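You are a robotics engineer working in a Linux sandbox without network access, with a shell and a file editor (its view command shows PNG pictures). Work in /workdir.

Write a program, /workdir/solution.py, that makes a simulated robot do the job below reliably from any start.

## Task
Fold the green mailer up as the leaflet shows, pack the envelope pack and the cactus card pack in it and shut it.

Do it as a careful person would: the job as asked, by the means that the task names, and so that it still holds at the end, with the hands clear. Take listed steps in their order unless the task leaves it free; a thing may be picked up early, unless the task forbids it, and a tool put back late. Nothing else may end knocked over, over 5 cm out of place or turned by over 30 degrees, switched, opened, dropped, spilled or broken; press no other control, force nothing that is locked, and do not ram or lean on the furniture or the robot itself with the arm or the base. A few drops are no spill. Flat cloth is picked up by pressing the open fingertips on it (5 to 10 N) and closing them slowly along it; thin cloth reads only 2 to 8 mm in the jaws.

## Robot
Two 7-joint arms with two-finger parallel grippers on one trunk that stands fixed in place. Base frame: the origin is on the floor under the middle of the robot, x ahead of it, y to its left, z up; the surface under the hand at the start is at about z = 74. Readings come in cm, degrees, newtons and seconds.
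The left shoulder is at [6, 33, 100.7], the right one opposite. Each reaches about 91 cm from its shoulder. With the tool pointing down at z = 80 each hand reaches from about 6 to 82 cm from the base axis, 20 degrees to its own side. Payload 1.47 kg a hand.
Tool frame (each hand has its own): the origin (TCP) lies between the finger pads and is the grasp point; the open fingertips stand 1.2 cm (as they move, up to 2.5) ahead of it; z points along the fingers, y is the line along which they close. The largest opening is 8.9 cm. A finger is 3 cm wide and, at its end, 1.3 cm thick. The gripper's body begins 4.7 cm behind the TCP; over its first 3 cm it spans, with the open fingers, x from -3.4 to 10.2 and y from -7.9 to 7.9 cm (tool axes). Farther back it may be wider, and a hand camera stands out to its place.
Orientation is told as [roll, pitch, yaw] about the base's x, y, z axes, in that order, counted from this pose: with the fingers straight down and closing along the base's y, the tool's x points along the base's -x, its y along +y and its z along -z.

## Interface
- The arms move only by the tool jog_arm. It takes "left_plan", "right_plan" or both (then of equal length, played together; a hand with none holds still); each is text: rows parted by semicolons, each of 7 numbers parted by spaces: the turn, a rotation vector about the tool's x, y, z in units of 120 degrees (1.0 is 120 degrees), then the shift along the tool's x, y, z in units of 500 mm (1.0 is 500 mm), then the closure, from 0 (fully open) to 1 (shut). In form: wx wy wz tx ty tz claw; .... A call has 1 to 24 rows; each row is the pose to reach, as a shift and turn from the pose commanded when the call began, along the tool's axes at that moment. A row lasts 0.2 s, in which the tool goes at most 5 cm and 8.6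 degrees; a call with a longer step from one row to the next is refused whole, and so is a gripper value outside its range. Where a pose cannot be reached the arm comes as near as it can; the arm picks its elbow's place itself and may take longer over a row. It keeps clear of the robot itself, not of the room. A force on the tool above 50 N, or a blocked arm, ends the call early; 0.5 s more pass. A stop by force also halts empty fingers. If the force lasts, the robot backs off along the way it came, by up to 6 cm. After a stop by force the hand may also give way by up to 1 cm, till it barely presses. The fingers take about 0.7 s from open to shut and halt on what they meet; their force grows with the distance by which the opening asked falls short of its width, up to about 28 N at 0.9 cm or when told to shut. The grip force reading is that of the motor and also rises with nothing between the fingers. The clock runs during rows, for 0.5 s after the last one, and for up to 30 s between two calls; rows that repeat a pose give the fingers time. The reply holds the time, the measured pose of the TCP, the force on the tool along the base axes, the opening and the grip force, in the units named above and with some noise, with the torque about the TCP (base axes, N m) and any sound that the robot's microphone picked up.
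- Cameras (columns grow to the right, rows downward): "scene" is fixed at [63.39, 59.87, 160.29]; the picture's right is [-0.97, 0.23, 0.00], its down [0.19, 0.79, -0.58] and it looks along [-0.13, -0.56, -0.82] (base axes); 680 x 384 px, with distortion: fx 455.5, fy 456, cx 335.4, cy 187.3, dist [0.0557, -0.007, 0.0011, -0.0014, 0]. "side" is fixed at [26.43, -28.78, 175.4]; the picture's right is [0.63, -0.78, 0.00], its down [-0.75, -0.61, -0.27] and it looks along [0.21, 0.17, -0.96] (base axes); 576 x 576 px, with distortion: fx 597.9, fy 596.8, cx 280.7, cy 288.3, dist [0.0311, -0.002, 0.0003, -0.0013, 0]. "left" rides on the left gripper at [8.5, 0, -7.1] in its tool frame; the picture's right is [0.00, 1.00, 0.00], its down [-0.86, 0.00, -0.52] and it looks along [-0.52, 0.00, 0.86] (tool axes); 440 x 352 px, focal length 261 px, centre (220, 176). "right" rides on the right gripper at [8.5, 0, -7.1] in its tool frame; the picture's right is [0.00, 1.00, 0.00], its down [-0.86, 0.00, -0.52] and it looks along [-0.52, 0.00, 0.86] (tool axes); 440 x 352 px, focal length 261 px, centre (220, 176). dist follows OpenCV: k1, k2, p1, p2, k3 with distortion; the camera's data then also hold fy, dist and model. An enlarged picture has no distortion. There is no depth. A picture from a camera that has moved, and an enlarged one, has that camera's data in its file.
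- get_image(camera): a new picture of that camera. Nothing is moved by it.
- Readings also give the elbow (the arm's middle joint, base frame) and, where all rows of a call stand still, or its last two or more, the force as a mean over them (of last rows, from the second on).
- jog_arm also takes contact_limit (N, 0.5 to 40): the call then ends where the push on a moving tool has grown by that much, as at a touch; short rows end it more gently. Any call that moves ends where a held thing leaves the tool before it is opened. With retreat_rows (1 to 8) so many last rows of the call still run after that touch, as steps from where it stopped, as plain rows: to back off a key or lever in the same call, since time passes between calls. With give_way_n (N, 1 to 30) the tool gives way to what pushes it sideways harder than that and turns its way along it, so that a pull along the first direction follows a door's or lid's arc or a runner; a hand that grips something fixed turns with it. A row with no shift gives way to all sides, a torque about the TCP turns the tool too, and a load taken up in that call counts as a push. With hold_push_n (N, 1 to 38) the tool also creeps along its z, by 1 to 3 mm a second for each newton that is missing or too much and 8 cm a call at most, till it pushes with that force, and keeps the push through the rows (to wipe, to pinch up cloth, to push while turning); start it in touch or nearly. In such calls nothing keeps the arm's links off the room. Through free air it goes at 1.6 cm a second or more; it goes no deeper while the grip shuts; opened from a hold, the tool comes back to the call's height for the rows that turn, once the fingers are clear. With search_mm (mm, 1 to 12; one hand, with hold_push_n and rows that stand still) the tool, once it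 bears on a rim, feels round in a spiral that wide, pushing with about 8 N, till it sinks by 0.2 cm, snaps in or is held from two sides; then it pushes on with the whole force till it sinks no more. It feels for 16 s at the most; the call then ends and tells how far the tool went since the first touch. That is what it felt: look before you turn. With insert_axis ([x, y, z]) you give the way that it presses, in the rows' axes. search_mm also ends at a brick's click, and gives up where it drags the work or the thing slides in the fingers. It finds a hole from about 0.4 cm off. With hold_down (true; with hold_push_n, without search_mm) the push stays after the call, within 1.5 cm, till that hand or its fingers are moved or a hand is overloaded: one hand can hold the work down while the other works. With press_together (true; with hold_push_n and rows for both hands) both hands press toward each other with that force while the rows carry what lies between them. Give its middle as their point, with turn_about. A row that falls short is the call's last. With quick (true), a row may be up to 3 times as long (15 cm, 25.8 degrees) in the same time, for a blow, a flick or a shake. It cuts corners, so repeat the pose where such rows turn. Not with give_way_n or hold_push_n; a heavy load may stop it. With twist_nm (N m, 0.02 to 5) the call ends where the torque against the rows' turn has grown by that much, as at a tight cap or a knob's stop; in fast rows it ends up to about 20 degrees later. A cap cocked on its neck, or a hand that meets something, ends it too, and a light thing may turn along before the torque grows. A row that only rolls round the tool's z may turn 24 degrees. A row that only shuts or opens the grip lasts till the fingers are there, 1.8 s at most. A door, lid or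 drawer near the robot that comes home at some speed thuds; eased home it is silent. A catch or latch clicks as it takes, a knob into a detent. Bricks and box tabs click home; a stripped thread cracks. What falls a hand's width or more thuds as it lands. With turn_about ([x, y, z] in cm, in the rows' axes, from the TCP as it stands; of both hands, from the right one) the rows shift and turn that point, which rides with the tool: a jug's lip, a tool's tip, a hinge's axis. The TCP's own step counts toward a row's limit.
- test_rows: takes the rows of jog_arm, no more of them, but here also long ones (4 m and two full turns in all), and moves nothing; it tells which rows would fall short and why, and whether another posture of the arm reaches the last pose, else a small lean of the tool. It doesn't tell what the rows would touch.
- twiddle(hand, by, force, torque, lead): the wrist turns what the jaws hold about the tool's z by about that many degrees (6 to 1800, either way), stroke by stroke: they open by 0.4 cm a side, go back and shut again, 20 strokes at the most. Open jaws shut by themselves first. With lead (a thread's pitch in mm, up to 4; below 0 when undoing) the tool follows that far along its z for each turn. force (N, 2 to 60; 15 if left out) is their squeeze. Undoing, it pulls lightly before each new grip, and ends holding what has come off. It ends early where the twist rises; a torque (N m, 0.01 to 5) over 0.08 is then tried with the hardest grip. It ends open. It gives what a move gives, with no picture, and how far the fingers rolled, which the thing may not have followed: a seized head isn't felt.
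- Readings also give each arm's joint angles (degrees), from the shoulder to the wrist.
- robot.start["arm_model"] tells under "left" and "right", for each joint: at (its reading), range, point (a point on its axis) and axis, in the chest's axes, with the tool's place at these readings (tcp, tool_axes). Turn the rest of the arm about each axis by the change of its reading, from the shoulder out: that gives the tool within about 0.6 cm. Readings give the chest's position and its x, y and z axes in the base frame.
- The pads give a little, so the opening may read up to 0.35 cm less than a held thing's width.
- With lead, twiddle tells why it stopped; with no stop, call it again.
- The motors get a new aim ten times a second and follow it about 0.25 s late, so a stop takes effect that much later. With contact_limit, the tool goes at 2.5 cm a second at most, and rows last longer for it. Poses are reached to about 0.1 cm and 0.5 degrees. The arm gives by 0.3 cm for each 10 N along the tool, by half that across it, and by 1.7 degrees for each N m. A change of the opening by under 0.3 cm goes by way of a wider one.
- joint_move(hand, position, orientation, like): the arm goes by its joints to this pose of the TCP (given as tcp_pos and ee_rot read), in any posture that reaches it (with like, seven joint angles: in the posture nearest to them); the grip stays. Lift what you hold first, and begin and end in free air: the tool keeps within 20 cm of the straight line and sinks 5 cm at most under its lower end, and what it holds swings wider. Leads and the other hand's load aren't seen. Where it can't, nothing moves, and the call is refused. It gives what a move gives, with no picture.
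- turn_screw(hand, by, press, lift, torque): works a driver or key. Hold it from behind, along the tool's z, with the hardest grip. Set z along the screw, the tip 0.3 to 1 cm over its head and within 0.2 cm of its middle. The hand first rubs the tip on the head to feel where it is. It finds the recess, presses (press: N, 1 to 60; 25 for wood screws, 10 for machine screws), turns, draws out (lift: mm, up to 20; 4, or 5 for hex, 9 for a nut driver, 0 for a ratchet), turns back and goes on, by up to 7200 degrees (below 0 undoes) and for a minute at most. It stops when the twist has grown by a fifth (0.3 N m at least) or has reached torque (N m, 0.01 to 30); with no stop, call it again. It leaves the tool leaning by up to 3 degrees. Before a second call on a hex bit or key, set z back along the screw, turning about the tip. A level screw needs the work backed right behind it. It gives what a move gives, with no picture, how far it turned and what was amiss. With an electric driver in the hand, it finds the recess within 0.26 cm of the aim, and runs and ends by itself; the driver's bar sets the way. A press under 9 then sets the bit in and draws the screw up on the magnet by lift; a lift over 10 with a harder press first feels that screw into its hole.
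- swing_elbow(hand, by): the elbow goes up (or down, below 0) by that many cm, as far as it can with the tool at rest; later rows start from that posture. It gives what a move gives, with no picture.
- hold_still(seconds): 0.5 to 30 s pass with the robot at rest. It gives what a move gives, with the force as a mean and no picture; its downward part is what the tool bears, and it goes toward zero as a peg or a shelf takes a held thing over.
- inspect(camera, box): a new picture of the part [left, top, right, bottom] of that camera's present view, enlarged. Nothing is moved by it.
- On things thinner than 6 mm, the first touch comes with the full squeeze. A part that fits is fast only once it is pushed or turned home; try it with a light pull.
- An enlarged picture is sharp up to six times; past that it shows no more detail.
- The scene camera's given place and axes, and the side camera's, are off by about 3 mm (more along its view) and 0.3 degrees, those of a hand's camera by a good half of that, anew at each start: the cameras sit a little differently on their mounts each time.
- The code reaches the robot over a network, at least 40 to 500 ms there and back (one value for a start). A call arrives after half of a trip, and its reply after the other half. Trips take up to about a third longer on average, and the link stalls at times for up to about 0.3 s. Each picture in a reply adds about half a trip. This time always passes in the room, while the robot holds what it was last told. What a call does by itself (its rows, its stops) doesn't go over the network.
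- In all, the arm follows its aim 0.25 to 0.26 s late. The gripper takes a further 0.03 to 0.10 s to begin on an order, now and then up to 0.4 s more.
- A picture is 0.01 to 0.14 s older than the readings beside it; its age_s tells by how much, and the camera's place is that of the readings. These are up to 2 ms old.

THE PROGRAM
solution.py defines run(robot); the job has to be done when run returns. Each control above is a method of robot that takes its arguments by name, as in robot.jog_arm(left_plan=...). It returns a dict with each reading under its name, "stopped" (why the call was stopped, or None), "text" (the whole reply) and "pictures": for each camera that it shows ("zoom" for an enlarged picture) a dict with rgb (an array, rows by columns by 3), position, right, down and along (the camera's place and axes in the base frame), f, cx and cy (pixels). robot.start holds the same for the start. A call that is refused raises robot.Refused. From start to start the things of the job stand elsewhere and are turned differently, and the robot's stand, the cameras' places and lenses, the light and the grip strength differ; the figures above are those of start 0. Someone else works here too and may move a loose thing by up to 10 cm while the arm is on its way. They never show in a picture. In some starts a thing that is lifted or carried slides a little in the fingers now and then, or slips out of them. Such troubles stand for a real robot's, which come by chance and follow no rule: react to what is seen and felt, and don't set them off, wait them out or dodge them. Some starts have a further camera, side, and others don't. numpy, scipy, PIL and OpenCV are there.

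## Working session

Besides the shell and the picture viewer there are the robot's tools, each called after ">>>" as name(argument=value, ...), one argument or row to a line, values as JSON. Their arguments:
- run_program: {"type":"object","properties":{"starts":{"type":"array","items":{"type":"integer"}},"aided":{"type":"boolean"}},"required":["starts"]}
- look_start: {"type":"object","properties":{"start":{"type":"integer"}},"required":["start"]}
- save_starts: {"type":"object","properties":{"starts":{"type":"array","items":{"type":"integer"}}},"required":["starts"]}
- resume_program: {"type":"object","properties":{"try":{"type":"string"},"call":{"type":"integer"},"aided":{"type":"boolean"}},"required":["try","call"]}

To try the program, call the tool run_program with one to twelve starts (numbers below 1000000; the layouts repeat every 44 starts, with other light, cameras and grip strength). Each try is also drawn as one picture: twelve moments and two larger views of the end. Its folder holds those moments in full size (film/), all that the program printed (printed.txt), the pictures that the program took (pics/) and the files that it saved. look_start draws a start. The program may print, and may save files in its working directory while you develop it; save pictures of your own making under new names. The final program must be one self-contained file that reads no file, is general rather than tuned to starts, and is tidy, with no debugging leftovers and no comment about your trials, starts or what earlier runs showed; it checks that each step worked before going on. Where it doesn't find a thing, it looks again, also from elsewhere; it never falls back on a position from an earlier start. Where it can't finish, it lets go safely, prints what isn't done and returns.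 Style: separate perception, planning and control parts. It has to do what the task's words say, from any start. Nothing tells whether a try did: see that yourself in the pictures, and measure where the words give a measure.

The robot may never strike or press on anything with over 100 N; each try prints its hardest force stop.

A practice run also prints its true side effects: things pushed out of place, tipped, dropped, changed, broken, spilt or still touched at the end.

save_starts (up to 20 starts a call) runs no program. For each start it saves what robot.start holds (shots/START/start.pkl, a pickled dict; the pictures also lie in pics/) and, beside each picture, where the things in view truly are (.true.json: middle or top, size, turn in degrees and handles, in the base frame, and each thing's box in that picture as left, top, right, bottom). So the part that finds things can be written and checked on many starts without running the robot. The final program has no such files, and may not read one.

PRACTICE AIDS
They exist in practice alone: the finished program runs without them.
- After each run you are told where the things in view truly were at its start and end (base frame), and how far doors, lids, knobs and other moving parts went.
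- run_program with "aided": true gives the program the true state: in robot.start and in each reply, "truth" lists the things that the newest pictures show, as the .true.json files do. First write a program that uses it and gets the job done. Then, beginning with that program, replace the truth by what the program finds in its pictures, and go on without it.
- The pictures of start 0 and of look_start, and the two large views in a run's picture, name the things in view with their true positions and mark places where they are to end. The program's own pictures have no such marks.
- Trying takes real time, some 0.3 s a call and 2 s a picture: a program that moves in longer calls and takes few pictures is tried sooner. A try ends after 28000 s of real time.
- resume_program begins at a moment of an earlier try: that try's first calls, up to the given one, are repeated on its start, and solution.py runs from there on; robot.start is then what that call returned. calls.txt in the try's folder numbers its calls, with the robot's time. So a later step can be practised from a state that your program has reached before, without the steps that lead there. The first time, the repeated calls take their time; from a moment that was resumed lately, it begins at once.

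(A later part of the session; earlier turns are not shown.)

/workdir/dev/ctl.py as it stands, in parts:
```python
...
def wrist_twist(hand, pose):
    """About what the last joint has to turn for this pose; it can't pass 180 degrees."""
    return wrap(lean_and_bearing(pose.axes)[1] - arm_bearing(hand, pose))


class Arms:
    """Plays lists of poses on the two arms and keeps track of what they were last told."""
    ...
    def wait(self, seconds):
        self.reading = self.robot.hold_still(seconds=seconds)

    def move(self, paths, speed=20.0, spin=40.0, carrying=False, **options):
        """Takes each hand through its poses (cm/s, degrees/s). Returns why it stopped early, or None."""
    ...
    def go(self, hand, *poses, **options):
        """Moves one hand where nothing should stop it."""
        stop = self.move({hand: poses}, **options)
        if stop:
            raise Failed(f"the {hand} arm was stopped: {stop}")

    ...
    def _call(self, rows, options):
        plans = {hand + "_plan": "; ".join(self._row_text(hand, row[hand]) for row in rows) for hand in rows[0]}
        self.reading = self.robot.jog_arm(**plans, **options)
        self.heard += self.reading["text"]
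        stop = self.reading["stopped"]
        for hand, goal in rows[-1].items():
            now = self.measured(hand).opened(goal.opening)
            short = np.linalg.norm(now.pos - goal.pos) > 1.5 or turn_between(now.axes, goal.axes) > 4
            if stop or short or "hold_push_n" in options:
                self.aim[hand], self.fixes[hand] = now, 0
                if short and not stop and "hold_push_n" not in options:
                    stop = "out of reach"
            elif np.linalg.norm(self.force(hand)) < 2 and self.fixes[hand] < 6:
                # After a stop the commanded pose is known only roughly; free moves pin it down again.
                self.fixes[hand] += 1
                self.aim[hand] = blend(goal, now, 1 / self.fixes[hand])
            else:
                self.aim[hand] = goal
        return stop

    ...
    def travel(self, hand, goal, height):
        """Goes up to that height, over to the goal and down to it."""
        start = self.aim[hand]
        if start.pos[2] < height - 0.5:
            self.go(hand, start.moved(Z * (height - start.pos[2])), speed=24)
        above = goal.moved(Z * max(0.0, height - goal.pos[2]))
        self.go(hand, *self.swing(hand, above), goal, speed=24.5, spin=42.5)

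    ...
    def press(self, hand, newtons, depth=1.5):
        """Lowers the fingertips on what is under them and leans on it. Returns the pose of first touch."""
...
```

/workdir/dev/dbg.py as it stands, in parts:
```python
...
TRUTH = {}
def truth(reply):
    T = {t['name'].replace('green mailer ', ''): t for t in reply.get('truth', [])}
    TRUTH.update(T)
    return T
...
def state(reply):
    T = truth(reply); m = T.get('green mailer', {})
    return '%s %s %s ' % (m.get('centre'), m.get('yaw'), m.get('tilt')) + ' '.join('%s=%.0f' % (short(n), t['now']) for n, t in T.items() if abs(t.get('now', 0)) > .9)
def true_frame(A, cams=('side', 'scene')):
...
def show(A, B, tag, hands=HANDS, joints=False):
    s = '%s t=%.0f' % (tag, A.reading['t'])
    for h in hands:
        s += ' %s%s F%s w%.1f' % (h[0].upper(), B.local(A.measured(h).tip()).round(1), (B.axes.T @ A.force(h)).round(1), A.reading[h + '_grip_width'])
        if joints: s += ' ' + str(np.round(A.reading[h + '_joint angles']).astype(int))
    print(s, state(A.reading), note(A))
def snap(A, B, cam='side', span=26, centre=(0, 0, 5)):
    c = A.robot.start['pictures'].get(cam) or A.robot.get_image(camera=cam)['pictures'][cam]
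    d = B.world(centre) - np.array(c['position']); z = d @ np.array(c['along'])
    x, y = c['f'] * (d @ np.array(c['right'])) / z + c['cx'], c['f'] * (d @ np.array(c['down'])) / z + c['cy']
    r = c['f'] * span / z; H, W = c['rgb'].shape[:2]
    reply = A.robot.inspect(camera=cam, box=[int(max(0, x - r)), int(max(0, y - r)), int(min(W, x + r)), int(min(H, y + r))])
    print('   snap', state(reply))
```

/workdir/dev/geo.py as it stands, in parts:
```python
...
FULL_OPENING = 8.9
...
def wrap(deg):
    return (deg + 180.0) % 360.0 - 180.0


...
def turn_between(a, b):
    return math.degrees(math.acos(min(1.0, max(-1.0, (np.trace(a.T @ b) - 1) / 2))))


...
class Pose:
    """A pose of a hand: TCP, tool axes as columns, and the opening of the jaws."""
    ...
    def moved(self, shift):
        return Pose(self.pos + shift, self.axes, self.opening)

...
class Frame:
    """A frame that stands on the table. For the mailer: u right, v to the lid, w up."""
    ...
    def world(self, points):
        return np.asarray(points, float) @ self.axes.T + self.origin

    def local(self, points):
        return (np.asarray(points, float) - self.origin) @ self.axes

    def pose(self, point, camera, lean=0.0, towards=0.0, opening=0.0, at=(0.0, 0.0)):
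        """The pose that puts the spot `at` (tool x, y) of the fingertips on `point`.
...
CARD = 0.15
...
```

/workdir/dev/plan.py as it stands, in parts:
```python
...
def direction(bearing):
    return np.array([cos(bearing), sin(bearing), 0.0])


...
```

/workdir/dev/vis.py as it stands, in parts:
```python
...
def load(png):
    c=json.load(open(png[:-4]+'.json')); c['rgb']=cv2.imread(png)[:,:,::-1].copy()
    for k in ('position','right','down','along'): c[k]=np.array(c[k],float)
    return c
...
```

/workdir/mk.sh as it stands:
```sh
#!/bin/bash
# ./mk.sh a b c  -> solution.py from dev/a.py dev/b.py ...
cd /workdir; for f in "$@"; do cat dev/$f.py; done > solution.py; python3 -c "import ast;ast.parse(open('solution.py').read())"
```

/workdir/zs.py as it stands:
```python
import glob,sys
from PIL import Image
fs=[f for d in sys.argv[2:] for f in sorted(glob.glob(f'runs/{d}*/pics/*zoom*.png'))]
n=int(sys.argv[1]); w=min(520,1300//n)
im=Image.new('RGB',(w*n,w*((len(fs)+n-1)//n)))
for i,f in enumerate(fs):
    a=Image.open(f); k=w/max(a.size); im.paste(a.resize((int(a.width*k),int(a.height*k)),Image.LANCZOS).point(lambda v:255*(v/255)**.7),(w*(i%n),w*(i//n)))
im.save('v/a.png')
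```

View /workdir/v/a.png

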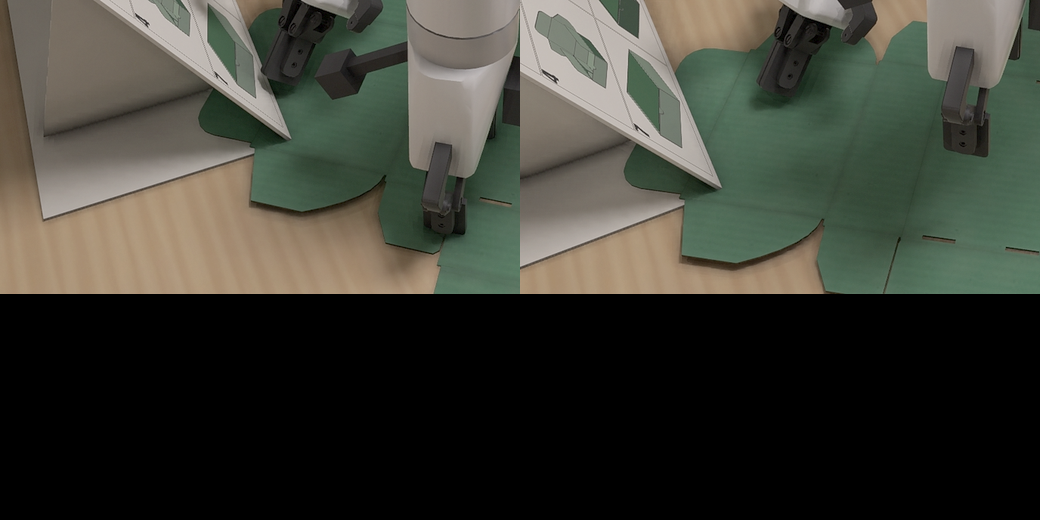

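```bash
cd /workdir && cat > dev/e9.py <<'E'

CORNER={-134:(78.2,15.6,0,4),-119:(76,18,0,3),-122:(71.6,12.6,-9,2),-110:(69.2,13.8,-1,1.5),4:(68,5.5,2,1.5)}
def run(robot):
    A=Arms(robot); truth(robot.start); B0=Frame(*TRUTH['green mailer']['centre'][:2],74,TRUTH['green mailer']['yaw'])
    c=CORNER[min(CORNER,key=lambda k:abs(k-B0.yaw))]; C=Frame(*c[:2],74,c[2])
    A.travel('right',Frame(35,-30,74,0).pose((0,0,25),0),100)
    B=true_frame(A)
    at=(0,9,CARD); d=np.array([-8,0,0.])
    cam=min((90,270),key=lambda c:abs(wrist_twist('left',B.pose(at,c))))
    p=B.pose(at,cam,opening=FULL_OPENING)
    A.travel('left',p.moved(Z*.7),85); A.press('left',14); p=A.aim['left']
    r=A.move({'left':[Pose(p.pos+d,p.axes,FULL_OPENING)]},speed=4,hold_push_n=14)
    A.go('left',A.aim['left'].moved(Z*2))
    B=true_frame(A); C=Frame(*B.world(B0.local(C.origin))[:2],74,C.yaw+wrap(B.yaw-B0.yaw)); print(C.origin,C.yaw)
    P=np.array([0,-c[3],0]); H=P+21*direction(163)+CARD*Z; print(B.local(C.world(H)))
    p=C.pose(H,163,opening=FULL_OPENING)
    if abs(wrist_twist('left',p))>165: p=C.pose(H,-17,opening=FULL_OPENING)
    push=lambda s:C.pose(P+(0.9+s,0,2.0),40,45,230)
    A.travel('left',p.moved(Z*.7),78)
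    A.travel('right',push(-2.5),90)
    A.press('left',20)
    print(A.move({'left':[A.aim['left']]*12},hold_push_n=36,hold_down=True))
    show(A,C,'ready',joints=True)
    snap(A,C,'scene',12,(2,0,0))
    for s in (-1,0,.5,1,1.5,2,3,4,5,6,7):
        r=A.move({'right':[push(s)]*3},speed=3); show(A,C,'push %s %s'%(s,r))
        if r: break
    A.go('right',push(-2)); A.go('left',A.aim['left'].moved(Z*10))
    snap(A,C,'scene',12,(2,0,0)); print(state(robot.get_image(camera='scene')))
E
./mk.sh geo ctl plan dbg e9
```

```text
(no output)
```

>>> run_program(
  starts=[5,18],
  aided=true,
)

```text
start 5: the program crashed; ended at 46 s after 29 calls; force stops 0; side effects: none; picture: runs/022_start5/film.png
truly, at the start (base frame, cm): green mailer middle [58.9, 26.1, 74.2], turned -134.0 degrees; envelope pack middle [62.0, -6.3, 74.8], turned -111.0 degrees; green mailer inside top [59.2, 25.8, 74.3], turned -134.0 degrees; cactus card pack middle [48.4, -17.4, 74.9], turned -145.0 degrees; green mailer front wall middle [52.5, 32.1, 74.2], turned to 0.0 degrees (shut 90.0, open 0.0); green mailer left front ear middle [60.5, 40.3, 74.2], turned to -0.0 degrees (shut 90.0, open 0.0); green mailer left outer wall middle [67.2, 34.8, 74.3], turned to -0.0 degrees (shut 90.0, open 0.0); green mailer right front ear middle [44.7, 23.8, 74.1], turned to 0.3 degrees (shut 90.0, open 0.0); green mailer left wall top middle [69.5, 37.2, 74.3], turned to -0.0 degrees (shut 90.0, open 0.0); green mailer left inner wall middle [71.7, 39.5, 74.3], turned to -0.0 degrees (shut 90.0, open 0.0); green mailer right outer wall middle [50.6, 17.3, 74.1], turned to 0.2 degrees (shut 90.0, open 0.0); green mailer back wall middle [65.3, 20.0, 74.2], turned to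 0.2 degrees (shut 90.0, open 0.0); green mailer left back ear middle [73.1, 28.4, 74.3], turned to -0.0 degrees (shut 90.0, open 0.0); green mailer right wall top middle [48.3, 15.0, 74.1], turned to 0.0 degrees (shut 90.0, open 0.0); green mailer right back ear middle [57.3, 11.8, 74.2], turned to -0.0 degrees (shut 90.0, open 0.0); green mailer right inner wall middle [46.2, 12.7, 74.1], turned to 0.0 degrees (shut 90.0, open 0.0)
truly, at the end (base frame, cm): green mailer middle [51.9, 25.7, 74.2], turned -128.0 degrees; envelope pack middle [62.0, -6.3, 74.8], turned -111.0 degrees; green mailer inside top [52.3, 25.4, 74.3], turned -128.0 degrees; cactus card pack middle [48.4, -17.4, 74.9], turned -145.0 degrees; green mailer tuck flap middle [72.5, 9.7, 74.3], turned to -1.0 degrees (shut 90.0, open 0.0); green mailer lid middle [65.8, 14.9, 74.3], turned to -0.5 degrees (shut 90.0, open 0.0); green mailer right back ear middle [51.8, 11.3, 74.1], turned to 0.2 degrees (shut 90.0, open 0.0); green mailer right outer wall middle [44.5, 16.1, 74.1], turned to 0.4 degrees (shut 90.0, open 0.0); green mailer back wall middle [58.9, 20.2, 74.2], turned to 0.8 degrees (shut 90.0, open 0.0); green mailer right lid wing middle [59.5, 6.5, 74.2], turned to 0.0 degrees (shut 90.0, open 0.0); green mailer left lid wing middle [72.4, 23.1, 74.5], turned to 4.3 degrees (shut 90.0, open 0.0); green mailer right wall top middle [42.5, 13.5, 74.1], turned to 0.0 degrees (shut 90.0, open 0.0); green mailer right inner wall middle [40.6, 11.0, 74.1], turned to 0.0 degrees (shut 90.0, open 0.0); green mailer right front ear middle [38.1, 21.9, 74.1], turned to 0.5 degrees (shut 90.0, open 0.0); mailer leaflet middle [81.8, -2.4, 87.3], turned -90.0 degrees; green mailer front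 wall middle [45.0, 31.1, 74.2], turned to 0.1 degrees (shut 90.0, open 0.0)
truly, parts that move: green mailer front wall turns from 90 (shut) to 0 (open) degrees: 0 at the start, 0 to 0 on the way, 0 at the end; green mailer left front ear turns from 90 (shut) to 0 (open) degrees: -0 at the start, -0 to -0 on the way, -0 at the end; green mailer left outer wall turns from 90 (shut) to 0 (open) degrees: -0 at the start, -0 to -0 on the way, -0 at the end; green mailer right front ear turns from 90 (shut) to 0 (open) degrees: 0.3 at the start, 0.3 to 0.3 on the way, 0.3 at the end; green mailer left wall top turns from 90 (shut) to 0 (open) degrees: -0 at the start, -0 to -0 on the way, -0 at the end; green mailer left inner wall turns from 90 (shut) to 0 (open) degrees: -0 at the start, -0 to -0 on the way, -0 at the end; green mailer right outer wall turns from 90 (shut) to 0 (open) degrees: 0.2 at the start, 0.2 to 0.6 on the way, 0.6 at the end; green mailer back wall turns from 90 (shut) to 0 (open) degrees: 0.2 at the start, 0.2 to 0.2 on the way, 0.2 at the end
[71.39 16.47 74.  ] 4.0
[6.56 5.24 0.15]
None
ready t=36 L[-20.1   2.1   0.1] F[-14.8   4.8  35. ] w8.9 [-117  -32  137  124   37   37  -20] R[-1.8 -3.8  2.2] F[-0.   0.1  0. ] w0.0 [ 15  60  27  84  13  -1 -36] [51.5, 25.6, 74.1] -130.0 0 tf=-1 llw=3 
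   snap [51.5, 25.6, 74.1] -130.0 0 tf=-1 llw=3
push -1 None t=38 L[-19.8   2.    0.2] F[-12.4   3.8  34.2] w8.9 R[-0.4 -3.7  2.1] F[-2.7 -0.9  0.8] w0.0 [51.5, 25.6, 74.1] -130.0 0 bw=1 llw=7 
push 0 None t=39 L[-19.5   1.9   0.2] F[-5.5  2.4 34.5] w8.9 R[ 0.3 -3.6  2.2] F[-10.3  -2.    3.4] w0.0 [51.9, 25.6, 74.1] -130.0 0 lid=-1 bw=1 llw=7 
push 0.5 None t=40 L[-19.3   1.9   0.2] F[-2.6  1.8 34.6] w8.9 R[ 0.5 -3.5  2.2] F[-14.2  -3.    4.7] w0.0 [52.0, 25.6, 74.1] -129.0 0 lid=-1 bw=1 llw=7 
push 1 None t=42 L[-19.1   2.2   0.2] F[ 1.   1.3 34.4] w8.9 R[ 0.7 -3.4  2.1] F[-17.9  -2.8   5.2] w0.0 [52.2, 25.6, 74.1] -129.0 0 lid=-1 bw=1 llw=7 
push 1.5 None t=43 L[-18.7   2.    0.2] F[ 3.9  1.7 35. ] w9.0 R[ 1.2 -3.2  2.1] F[-20.9  -3.3   6.9] w0.0 [52.4, 25.7, 74.1] -129.0 0 lid=-1 bw=1 llw=7 
push 2 out of reach t=44 L[-18.7   2.    0.2] F[ 6.8  0.9 34.8] w9.0 R[ 1.5 -3.1  2.1] F[-23.2  -1.6   7.2] w0.0 [52.5, 25.7, 74.1] -128.0 0 lid=-1 bw=1 llw=7 
Traceback (most recent call last):
  File "solution.py", line 465, in run
    A.go('right',push(-2)); A.go('left',A.aim['left'].moved(Z*10))
                            ~~~~^^^^^^^^^^^^^^^^^^^^^^^^^^^^^^^^^^
  File "solution.py", line 225, in go
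    raise Failed(f"the {hand} arm was stopped: {stop}")
<run_path>.Failed: the left arm was stopped: out of reach

start 18: the program crashed; ended at 47 s after 28 calls; force stops 0; side effects: none; picture: runs/022_start18/film.png
truly, at the start (base frame, cm): green mailer middle [46.6, 29.8, 74.2], turned -110.0 degrees; envelope pack middle [51.1, -17.1, 74.8], turned -24.0 degrees; green mailer inside top [47.0, 29.7, 74.3], turned -110.0 degrees; cactus card pack middle [47.8, -4.7, 74.9], turned -96.0 degrees; green mailer left front ear middle [42.5, 43.5, 74.4], turned to -0.0 degrees (shut 90.0, open 0.0); green mailer left outer wall middle [50.8, 41.1, 74.3], turned to -0.9 degrees (shut 90.0, open 0.0); green mailer left wall top middle [52.0, 44.2, 74.3], turned to -0.0 degrees (shut 90.0, open 0.0); green mailer left inner wall middle [53.1, 47.2, 74.3], turned to -0.0 degrees (shut 90.0, open 0.0); green mailer front wall middle [38.4, 32.9, 74.2], turned to 0.1 degrees (shut 90.0, open 0.0); green mailer left back ear middle [58.8, 37.5, 74.4], turned to -0.0 degrees (shut 90.0, open 0.0); green mailer back wall middle [54.9, 26.7, 74.2], turned to 0.1 degrees (shut 90.0, open 0.0); green mailer right front ear middle [34.5, 22.1, 74.1], turned to 0.9 degrees (shut 90.0, open 0.0); green mailer right outer wall middle [42.4, 18.5, 74.1], turned to 0.8 degrees (shut 90.0, open 0.0); green mailer left lid wing middle [66.9, 33.5, 74.4], turned to -0.0 degrees (shut 90.0, open 0.0); mailer leaflet middle [77.6, -6.7, 87.3], turned -91.0 degrees; green mailer right inner wall middle [40.2, 12.4, 74.1], turned to 0.0 degrees (shut 90.0, open 0.0)
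truly, at the end (base frame, cm): green mailer middle [40.2, 29.2, 74.2], turned -104.0 degrees; envelope pack middle [51.1, -17.1, 74.8], turned -24.0 degrees; green mailer inside top [40.5, 29.1, 74.3], turned -104.0 degrees; cactus card pack middle [47.8, -4.7, 74.9], turned -96.0 degrees; green mailer right lid wing middle [54.9, 14.7, 74.2], turned to 0.2 degrees (shut 90.0, open 0.0); green mailer right back ear middle [45.8, 16.0, 74.1], turned to 0.8 degrees (shut 90.0, open 0.0); green mailer right outer wall middle [37.2, 17.4, 74.1], turned to 0.8 degrees (shut 90.0, open 0.0); green mailer right wall top middle [36.4, 14.3, 74.1], turned to 1.1 degrees (shut 90.0, open 0.0); green mailer tuck flap middle [65.4, 22.9, 74.5], turned to 1.4 degrees (shut 90.0, open 0.0); green mailer right inner wall middle [35.7, 11.2, 74.2], turned to 0.0 degrees (shut 90.0, open 0.0); green mailer back wall middle [48.7, 27.0, 74.2], turned to 0.2 degrees (shut 90.0, open 0.0); green mailer lid middle [57.2, 24.9, 74.3], turned to 0.3 degrees (shut 90.0, open 0.0); green mailer right front ear middle [29.0, 20.2, 74.1], turned to 0.8 degrees (shut 90.0, open 0.0); green mailer front wall middle [31.6, 31.3, 74.2], turned to 0.1 degrees (shut 90.0, open 0.0); mailer leaflet middle [75.5, -3.1, 87.3], turned -82.0 degrees; green mailer left back ear middle [51.4, 38.1, 74.4], turned to 0.1 degrees (shut 90.0, open 0.0)
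truly, parts that move: green mailer left front ear turns from 90 (shut) to 0 (open) degrees: -0 at the start, -0 to -0 on the way, -0 at the end; green mailer left outer wall turns from 90 (shut) to 0 (open) degrees: -0.9 at the start, -0.9 to -0.9 on the way, -0.9 at the end; green mailer left wall top turns from 90 (shut) to 0 (open) degrees: -0 at the start, -0 to -0 on the way, -0 at the end; green mailer left inner wall turns from 90 (shut) to 0 (open) degrees: -0 at the start, -0 to -0 on the way, -0 at the end; green mailer front wall turns from 90 (shut) to 0 (open) degrees: 0.1 at the start, 0.1 to 0.1 on the way, 0.1 at the end; green mailer left back ear turns from 90 (shut) to 0 (open) degrees: -0 at the start, -0 to -0 on the way, -0 at the end; green mailer back wall turns from 90 (shut) to 0 (open) degrees: 0.1 at the start, 0.1 to 0.1 on the way, 0.1 at the end; green mailer right front ear turns from 90 (shut) to 0 (open) degrees: 0.9 at the start, 0.9 to 0.9 on the way, 0.9 at the end
[63.   14.71 74.  ] 2.73979529168804
[9.46 6.21 0.15]
None
ready t=37 L[-20.1   4.3   0.2] F[-11.9   4.9  35.2] w8.9 [ -9  14  29 144 -16  25  20] R[-1.7 -1.5  2. ] F[-0.  -0.1  0.1] w0.0 [ 16  51  28 104  12 -14 -30] [39.6, 29.3, 74.1] -106.0 0 rwt=1 lid=1 
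   snap [39.6, 29.3, 74.1] -106.0 0 rwt=1 lid=1
push -1 None t=38 L[-19.9   4.3   0.2] F[-8.5  3.6 34.2] w8.9 R[-0.6 -1.3  2. ] F[-7.  -2.   2.2] w0.0 [39.8, 29.3, 74.1] -106.0 0 rwt=1 lid=1 
push 0 None t=40 L[-19.4   4.3   0.2] F[-2.1  2.1 34. ] w8.9 R[ 0.1 -1.1  2.1] F[-12.5  -1.    4.1] w0.0 [40.1, 29.2, 74.1] -105.0 0 rwt=1 lid=1 
push 0.5 None t=41 L[-19.3   4.4   0.1] F[ 0.7  2.  33.7] w8.9 R[ 0.3 -0.9  2.1] F[-15.1  -1.4   4.9] w0.0 [40.2, 29.2, 74.1] -105.0 0 rwt=1 lid=1 
push 1 None t=42 L[-19.2   4.3   0. ] F[ 2.1  2.4 34.8] w8.9 R[ 0.6 -0.9  2.1] F[-19.1  -2.2   6. ] w0.0 [40.3, 29.2, 74.1] -105.0 0 rwt=1 lid=1 
push 1.5 out of reach t=44 L[-18.9   4.3   0.1] F[ 4.8  2.2 34.4] w9.0 R[ 1.  -0.7  2.2] F[-19.6  -1.3   6.4] w0.0 [40.4, 29.2, 74.1] -104.0 0 rwt=1 
Traceback (most recent call last):
  File "solution.py", line 465, in run
    A.go('right',push(-2)); A.go('left',A.aim['left'].moved(Z*10))
                            ~~~~^^^^^^^^^^^^^^^^^^^^^^^^^^^^^^^^^^
  File "solution.py", line 225, in go
    raise Failed(f"the {hand} arm was stopped: {stop}")
<run_path>.Failed: the left arm was stopped: out of reach
```

```bash
cd /workdir && python3 zs.py 4 022
```

```text
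(no output)
```

View /workdir/v/a.png

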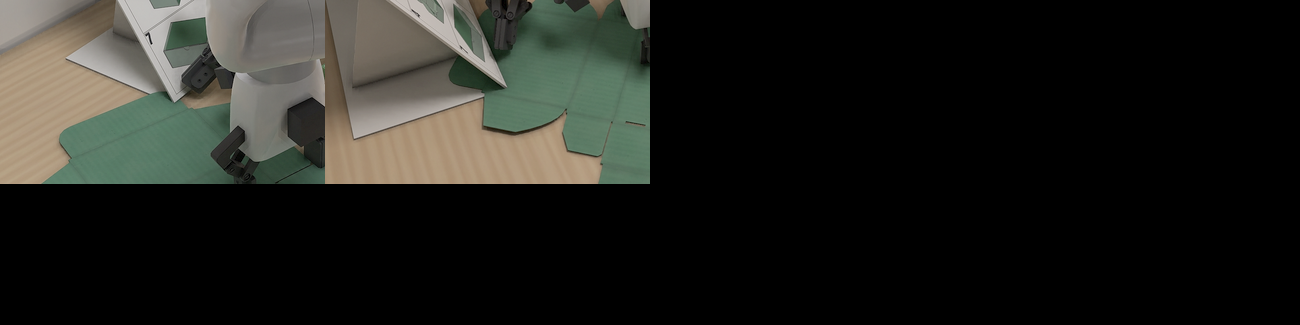

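```bash
cd /workdir && python3 - <<'E'
s=open('dev/ctl.py').read()
old=s[s.index("            short = np.linalg.norm(now.pos - goal.pos) > 1.5"):s.index("            if stop or short or")]
new='''            short = (f"{hand} hand out of reach" in self.reading["text"]
                     and (np.linalg.norm(now.pos - goal.pos) > 1.5 or turn_between(now.axes, goal.axes) > 4))
'''
open('dev/ctl.py','w').write(s.replace(old,new))
s=open('dev/e9.py').read()
s=s.replace("(-1,0,.5,1,1.5,2,3,4,5,6,7)","(0,1,2,2.5,3,3.5,4,5,6,7,8,9)")
open('dev/e9.py','w').write(s)
E
./mk.sh geo ctl plan dbg e9
```

```text
(no output)
```

>>> run_program(
  starts=[5,18],
  aided=true,
)

```text
start 5: the program ran to its end; ended at 50 s after 34 calls; force stops 1, the hardest at 50 N; side effects: none; picture: runs/023_start5/film.png
truly, at the start (base frame, cm): green mailer middle [58.9, 26.1, 74.2], turned -134.0 degrees; envelope pack middle [62.0, -6.3, 74.8], turned -111.0 degrees; green mailer inside top [59.2, 25.8, 74.3], turned -134.0 degrees; cactus card pack middle [48.4, -17.4, 74.9], turned -145.0 degrees; green mailer front wall middle [52.5, 32.1, 74.2], turned to 0.0 degrees (shut 90.0, open 0.0); green mailer left front ear middle [60.5, 40.3, 74.2], turned to -0.0 degrees (shut 90.0, open 0.0); green mailer left outer wall middle [67.2, 34.8, 74.3], turned to -0.0 degrees (shut 90.0, open 0.0); green mailer right front ear middle [44.7, 23.8, 74.1], turned to 0.3 degrees (shut 90.0, open 0.0); green mailer left wall top middle [69.5, 37.2, 74.3], turned to -0.0 degrees (shut 90.0, open 0.0); green mailer left inner wall middle [71.7, 39.5, 74.3], turned to -0.0 degrees (shut 90.0, open 0.0); green mailer right outer wall middle [50.6, 17.3, 74.1], turned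 to 0.2 degrees (shut 90.0, open 0.0); green mailer back wall middle [65.3, 20.0, 74.2], turned to 0.2 degrees (shut 90.0, open 0.0); green mailer left back ear middle [73.1, 28.4, 74.3], turned to -0.0 degrees (shut 90.0, open 0.0); green mailer right wall top middle [48.3, 15.0, 74.1], turned to 0.0 degrees (shut 90.0, open 0.0); green mailer right back ear middle [57.3, 11.8, 74.2], turned to -0.0 degrees (shut 90.0, open 0.0); green mailer right inner wall middle [46.2, 12.7, 74.1], turned to 0.0 degrees (shut 90.0, open 0.0)
truly, at the end (base frame, cm): green mailer middle [55.9, 25.2, 74.2], turned -125.0 degrees; envelope pack middle [62.0, -6.3, 74.8], turned -111.0 degrees; green mailer inside top [56.2, 24.9, 74.3], turned -125.0 degrees; cactus card pack middle [48.4, -17.4, 74.9], turned -145.0 degrees; green mailer lid middle [70.3, 15.1, 74.3], turned to -0.7 degrees (shut 90.0, open 0.0); green mailer right lid wing middle [64.5, 6.4, 74.2], turned to -0.0 degrees (shut 90.0, open 0.0); green mailer tuck flap middle [77.2, 10.3, 74.3], turned to -1.0 degrees (shut 90.0, open 0.0); green mailer right outer wall middle [49.0, 15.2, 74.1], turned to 0.3 degrees (shut 90.0, open 0.0); green mailer back wall middle [63.2, 20.1, 74.2], turned to 1.0 degrees (shut 90.0, open 0.0); green mailer right back ear middle [56.5, 10.8, 74.2], turned to 0.5 degrees (shut 90.0, open 0.0); green mailer right wall top middle [47.1, 12.6, 74.1], turned to 1.3 degrees (shut 90.0, open 0.0); green mailer left lid wing middle [76.5, 23.6, 74.5], turned to 4.5 degrees (shut 90.0, open 0.0); green mailer right inner wall middle [45.3, 10.0, 74.2], turned to 0.0 degrees (shut 90.0, open 0.0); green mailer right front ear middle [42.2, 20.8, 74.1], turned to 0.6 degrees (shut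 90.0, open 0.0); green mailer front wall middle [48.7, 30.2, 74.2], turned to 0.5 degrees (shut 90.0, open 0.0); green mailer left back ear middle [69.6, 29.6, 74.3], turned to -0.0 degrees (shut 90.0, open 0.0)
truly, parts that move: green mailer front wall turns from 90 (shut) to 0 (open) degrees: 0 at the start, 0 to 0 on the way, 0 at the end; green mailer left front ear turns from 90 (shut) to 0 (open) degrees: -0 at the start, -0 to -0 on the way, -0 at the end; green mailer left outer wall turns from 90 (shut) to 0 (open) degrees: -0 at the start, -0 to -0 on the way, -0 at the end; green mailer right front ear turns from 90 (shut) to 0 (open) degrees: 0.3 at the start, 0.3 to 0.3 on the way, 0.3 at the end; green mailer left wall top turns from 90 (shut) to 0 (open) degrees: -0 at the start, -0 to -0 on the way, -0 at the end; green mailer left inner wall turns from 90 (shut) to 0 (open) degrees: -0 at the start, -0 to -0 on the way, -0 at the end; green mailer right outer wall turns from 90 (shut) to 0 (open) degrees: 0.2 at the start, 0.2 to 0.5 on the way, 0.5 at the end; green mailer back wall turns from 90 (shut) to 0 (open) degrees: 0.2 at the start, 0.2 to 0.2 on the way, 0.2 at the end
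[71.49 16.57 74.  ] 4.0
[6.56 5.24 0.15]
None
ready t=36 L[-20.    1.9   0.1] F[-14.2   4.   35. ] w8.9 [-119  -31  139  124   36   36  -19] R[-1.9 -3.9  2.1] F[0.1 0.1 0. ] w0.0 [ 15  60  27  84  12   0 -36] [51.6, 25.7, 74.1] -130.0 0 tf=-1 llw=3 
   snap [51.6, 25.7, 74.1] -130.0 0 tf=-1 llw=3
push 0 None t=38 L[-19.3   1.9   0.3] F[-6.   3.6 34.6] w8.9 R[ 0.2 -3.7  2.3] F[-9.9 -2.4  3.8] w0.0 [52.0, 25.7, 74.1] -130.0 0 bw=1 llw=7 
push 1 None t=39 L[-19.    1.8   0.2] F[ 1.8  2.4 34.5] w9.0 R[ 0.9 -3.3  2.1] F[-16.3  -1.9   6.2] w0.0 [52.4, 25.7, 74.1] -129.0 0 lid=-1 bw=1 llw=7 
push 2 None t=41 L[-18.7   2.    0.1] F[ 6.4  1.9 34.2] w9.0 R[ 1.4 -3.1  2.2] F[-22.7  -1.7   6.8] w0.0 [52.6, 25.7, 74.1] -128.0 0 lid=-1 bw=1 llw=7 
push 2.5 None t=42 L[-18.5   2.    0.1] F[ 8.9  1.2 34.9] w9.0 R[ 1.8 -2.7  2.2] F[-25.8  -1.2   7.9] w0.0 [52.8, 25.7, 74.1] -128.0 0 lid=-1 bw=1 llw=7 
push 3 None t=43 L[-18.4   1.8   0.1] F[12.8  0.9 33.4] w9.0 R[ 2.2 -2.7  2.2] F[-28.8  -0.5   8.4] w0.0 [52.9, 25.7, 74.1] -127.0 0 lid=-1 bw=1 llw=7 
push 3.5 None t=44 L[-18.1   1.9   0. ] F[15.6  0.9 33.5] w9.1 R[ 2.5 -2.5  2.2] F[-32.1   0.3   9.5] w0.0 [53.1, 25.7, 74.1] -126.0 0 lid=-1 bw=1 llw=7 
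push 4 None t=45 L[-18.1   1.9  -0. ] F[17.2  1.4 33.7] w9.1 R[ 2.7 -2.3  2.3] F[-34.3   0.1   9.7] w0.0 [53.3, 25.6, 74.1] -126.0 0 lid=-1 bw=1 llw=7 
push 5 None t=47 L[-18.    1.7  -0.1] F[17.4 -0.7 34. ] w9.2 R[ 3.8 -2.1  2.2] F[-33.9   3.5  10. ] w0.0 [54.0, 25.5, 74.1] -125.0 0 lid=-1 bw=1 llw=7 
push 6 stopped in row 3 (left hand): the force on the tool passed its limit at 50 N (the readings are from after the stop); the commanded pose is now the measured one t=48 L[-18.1   1.8   0.1] F[-0.8  0.6  3.4] w9.0 R[ 4.3 -1.8  1.9] F[-0.2  0.3  0.2] w0.0 [55.9, 25.2, 74.2] -125.0 0 tf=-1 rwt=1 bw=1 llw=4 stopped in row 3 (left hand): the force on the tool passed its limit at 50 N (the readings are from after the stop); the commanded pose is n
   snap [55.9, 25.2, 74.2] -125.0 0 tf=-1 bw=1 rwt=1 llw=4
[55.9, 25.2, 74.2] -125.0 0 tf=-1 bw=1 rwt=1 llw=4

start 18: the program ran to its end; ended at 51 s after 32 calls; force stops 1, the hardest at 50 N; side effects: none; picture: runs/023_start18/film.png
truly, at the start (base frame, cm): green mailer middle [46.6, 29.8, 74.2], turned -110.0 degrees; envelope pack middle [51.1, -17.1, 74.8], turned -24.0 degrees; green mailer inside top [47.0, 29.7, 74.3], turned -110.0 degrees; cactus card pack middle [47.8, -4.7, 74.9], turned -96.0 degrees; green mailer left front ear middle [42.5, 43.5, 74.4], turned to -0.0 degrees (shut 90.0, open 0.0); green mailer left outer wall middle [50.8, 41.1, 74.3], turned to -0.9 degrees (shut 90.0, open 0.0); green mailer left wall top middle [52.0, 44.2, 74.3], turned to -0.0 degrees (shut 90.0, open 0.0); green mailer left inner wall middle [53.1, 47.2, 74.3], turned to -0.0 degrees (shut 90.0, open 0.0); green mailer front wall middle [38.4, 32.9, 74.2], turned to 0.1 degrees (shut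 90.0, open 0.0); green mailer left back ear middle [58.8, 37.5, 74.4], turned to -0.0 degrees (shut 90.0, open 0.0); green mailer back wall middle [54.9, 26.7, 74.2], turned to 0.1 degrees (shut 90.0, open 0.0); green mailer right front ear middle [34.5, 22.1, 74.1], turned to 0.9 degrees (shut 90.0, open 0.0); green mailer right outer wall middle [42.4, 18.5, 74.1], turned to 0.8 degrees (shut 90.0, open 0.0); green mailer left lid wing middle [66.9, 33.5, 74.4], turned to -0.0 degrees (shut 90.0, open 0.0); mailer leaflet middle [77.6, -6.7, 87.3], turned -91.0 degrees; green mailer right inner wall middle [40.2, 12.4, 74.1], turned to 0.0 degrees (shut 90.0, open 0.0)
truly, at the end (base frame, cm): green mailer middle [42.2, 28.9, 74.2], turned -101.0 degrees; envelope pack middle [51.1, -17.1, 74.8], turned -24.0 degrees; green mailer inside top [42.6, 28.8, 74.3], turned -101.0 degrees; cactus card pack middle [47.8, -4.7, 74.9], turned -96.0 degrees; green mailer right lid wing middle [57.7, 15.3, 74.2], turned to 0.3 degrees (shut 90.0, open 0.0); green mailer right back ear middle [48.7, 16.1, 74.1], turned to 1.3 degrees (shut 90.0, open 0.0); green mailer right outer wall middle [40.0, 17.0, 74.1], turned to 0.7 degrees (shut 90.0, open 0.0); green mailer right wall top middle [39.4, 13.8, 74.1], turned to 1.0 degrees (shut 90.0, open 0.0); green mailer tuck flap middle [67.8, 24.1, 74.4], turned to 1.7 degrees (shut 90.0, open 0.0); green mailer lid middle [59.5, 25.6, 74.3], turned to 0.4 degrees (shut 90.0, open 0.0); green mailer right inner wall middle [38.8, 10.7, 74.2], turned to 0.0 degrees (shut 90.0, open 0.0); green mailer back wall middle [50.9, 27.3, 74.2], turned to 0.2 degrees (shut 90.0, open 0.0); green mailer right front ear middle [31.6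, 19.3, 74.1], turned to 1.1 degrees (shut 90.0, open 0.0); green mailer front wall middle [33.6, 30.5, 74.2], turned to 0.6 degrees (shut 90.0, open 0.0); mailer leaflet middle [78.1, -2.3, 87.3], turned -83.0 degrees; green mailer left lid wing middle [61.6, 35.9, 74.4], turned to -0.0 degrees (shut 90.0, open 0.0)
truly, parts that move: green mailer left front ear turns from 90 (shut) to 0 (open) degrees: -0 at the start, -0 to -0 on the way, -0 at the end; green mailer left outer wall turns from 90 (shut) to 0 (open) degrees: -0.9 at the start, -0.9 to -0.9 on the way, -0.9 at the end; green mailer left wall top turns from 90 (shut) to 0 (open) degrees: -0 at the start, -0 to -0 on the way, -0 at the end; green mailer left inner wall turns from 90 (shut) to 0 (open) degrees: -0 at the start, -0 to -0 on the way, -0 at the end; green mailer front wall turns from 90 (shut) to 0 (open) degrees: 0.1 at the start, 0.1 to 0.1 on the way, 0.1 at the end; green mailer left back ear turns from 90 (shut) to 0 (open) degrees: -0 at the start, -0 to -0 on the way, -0 at the end; green mailer back wall turns from 90 (shut) to 0 (open) degrees: 0.1 at the start, 0.1 to 0.1 on the way, 0.1 at the end; green mailer right front ear turns from 90 (shut) to 0 (open) degrees: 0.9 at the start, 0.9 to 0.9 on the way, 0.9 at the end
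[63.13 14.94 74.  ] 3.2913621709842573
[9.46 6.21 0.15]
None
ready t=37 L[-20.    4.7   0.2] F[-12.6   5.9  35.6] w8.9 [ -9  14  28 144 -16  25  20] R[-1.7 -1.6  2.1] F[-0.1  0.  -0.1] w0.0 [ 16  51  29 103  13 -14 -31] [39.7, 29.3, 74.1] -106.0 0 lid=1 
   snap [39.7, 29.3, 74.1] -106.0 0 lid=1
push 0 None t=39 L[-19.5   4.5   0.1] F[-2.4  2.  33.8] w9.0 R[-0.1 -1.2  1.8] F[-14.2  -2.3   3.9] w0.0 [40.1, 29.2, 74.1] -105.0 0 lid=1 
push 1 None t=41 L[-19.    4.4   0.1] F[ 2.   1.9 34.2] w9.0 R[ 0.5 -0.6  2.1] F[-18.   -1.2   6. ] w0.0 [40.3, 29.1, 74.1] -104.0 0  
push 2 None t=42 L[-18.7   4.5   0.1] F[ 6.5  1.9 34.6] w9.1 R[ 1.2 -0.4  2.1] F[-22.    0.5   5.9] w0.0 [40.6, 29.0, 74.1] -103.0 0  
push 2.5 None t=44 L[-18.5   4.4   0.2] F[ 8.9  1.1 34.1] w9.1 R[ 1.5 -0.3  2. ] F[-24.2   0.4   6.8] w0.0 [40.7, 28.9, 74.1] -102.0 0  
push 3 None t=45 L[-18.3   4.4   0.1] F[11.5  1.1 34.3] w9.1 R[1.9 0.  2.1] F[-27.8  -0.2   7.7] w0.0 [40.7, 28.9, 74.1] -102.0 0  
push 3.5 None t=46 L[-18.4   4.5  -0. ] F[12.5  1.6 34.9] w9.1 R[2.1 0.2 2.2] F[-31.3  -0.1   8. ] w0.0 [40.8, 28.8, 74.1] -101.0 0  
push 4 None t=47 L[-18.3   4.4   0. ] F[15.   2.  34.4] w9.1 R[2.3 0.2 2.2] F[-34.1   0.6   8.8] w0.0 [40.9, 28.8, 74.1] -101.0 0  
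push 5 stopped in row 3 (left hand): the force on the tool passed its limit at 50 N (the readings are from after the stop); the commanded pose is now the measured one t=48 L[-18.    4.4   0. ] F[-1.2  1.3  5. ] w9.1 R[2.6 0.5 1.9] F[-0.2  0.1  0.5] w0.0 [42.2, 28.9, 74.2] -101.0 1 rbe=1 rwt=1 tf=1 rfe=1 stopped in row 3 (left hand): the force on the tool passed its limit at 50 N (the readings are from after the stop); the commanded pose is n
   snap [42.2, 28.9, 74.2] -101.0 1 rbe=1 rwt=1 tf=2 rfe=1
[42.2, 28.9, 74.2] -101.0 1 rbe=1 rwt=1 tf=2 rfe=1
```

```bash
cd /workdir && python3 zs.py 2 023
```

```text
(no output)
```

View /workdir/v/a.png

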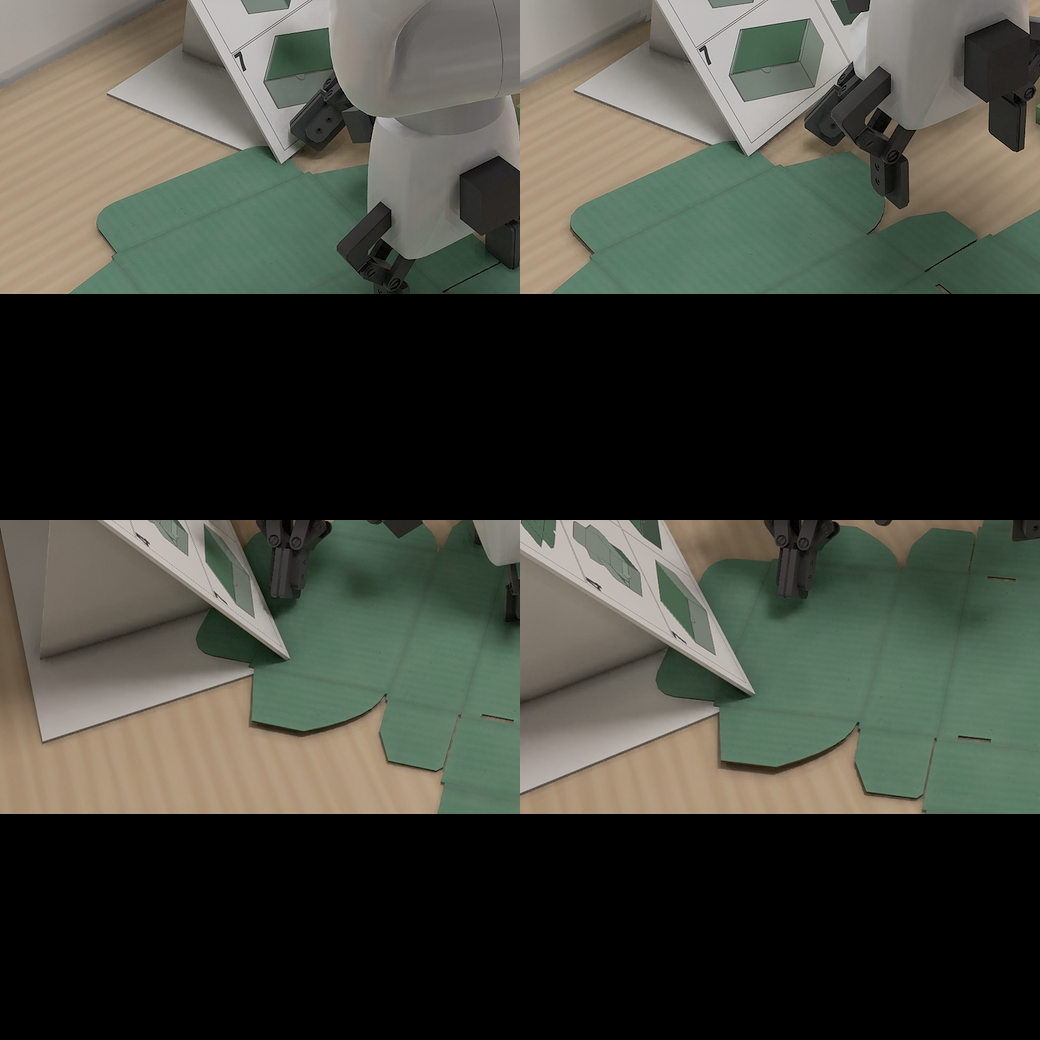

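```bash
cd /workdir
python3 - <<'E'
s=open('dev/e9.py').read()
i=s.index("    for s in (0,1,2,2.5")
s=s[:i].replace("hold_push_n=36","hold_push_n=32")+'''    def lf():
        T=truth(robot.get_image(camera='scene')); truth(robot.get_image(camera='right')); l=TRUTH.pop('mailer leaflet',{}); return l.get('centre'),l.get('yaw')
    print(lf())
    for s in (0,1,2.2):
        r=A.move({'right':[push(s)]*3},speed=3); show(A,C,'push %s %s'%(s,r))
    for t in (3,10,20,30):
        A.wait(t); show(A,C,'wait')
    print(lf()); A.go('right',push(-3)); snap(A,C,'scene',7,(0,0,0))
    far=lambda s:C.pose((0.9+s,-28,2.0),20,45,200)
    A.go('right',far(-3)); print(lf())
    for s in (-1,0,1,2,4,6,8):
        r=A.move({'right':[far(s)]*4},speed=3); show(A,C,'far %s %s'%(s,r)); print(A.reading['left_torque'])
    print(lf()); A.go('right',far(-2)); snap(A,C,'scene',7,(0,0,0))
'''
s=s.replace("snap(A,C,'scene',12,(2,0,0))","snap(A,C,'scene',7,(0,0,0))")
open('dev/e9.py','w').write(s)
E
./mk.sh geo ctl plan dbg e9
```

```text
(no output)
```

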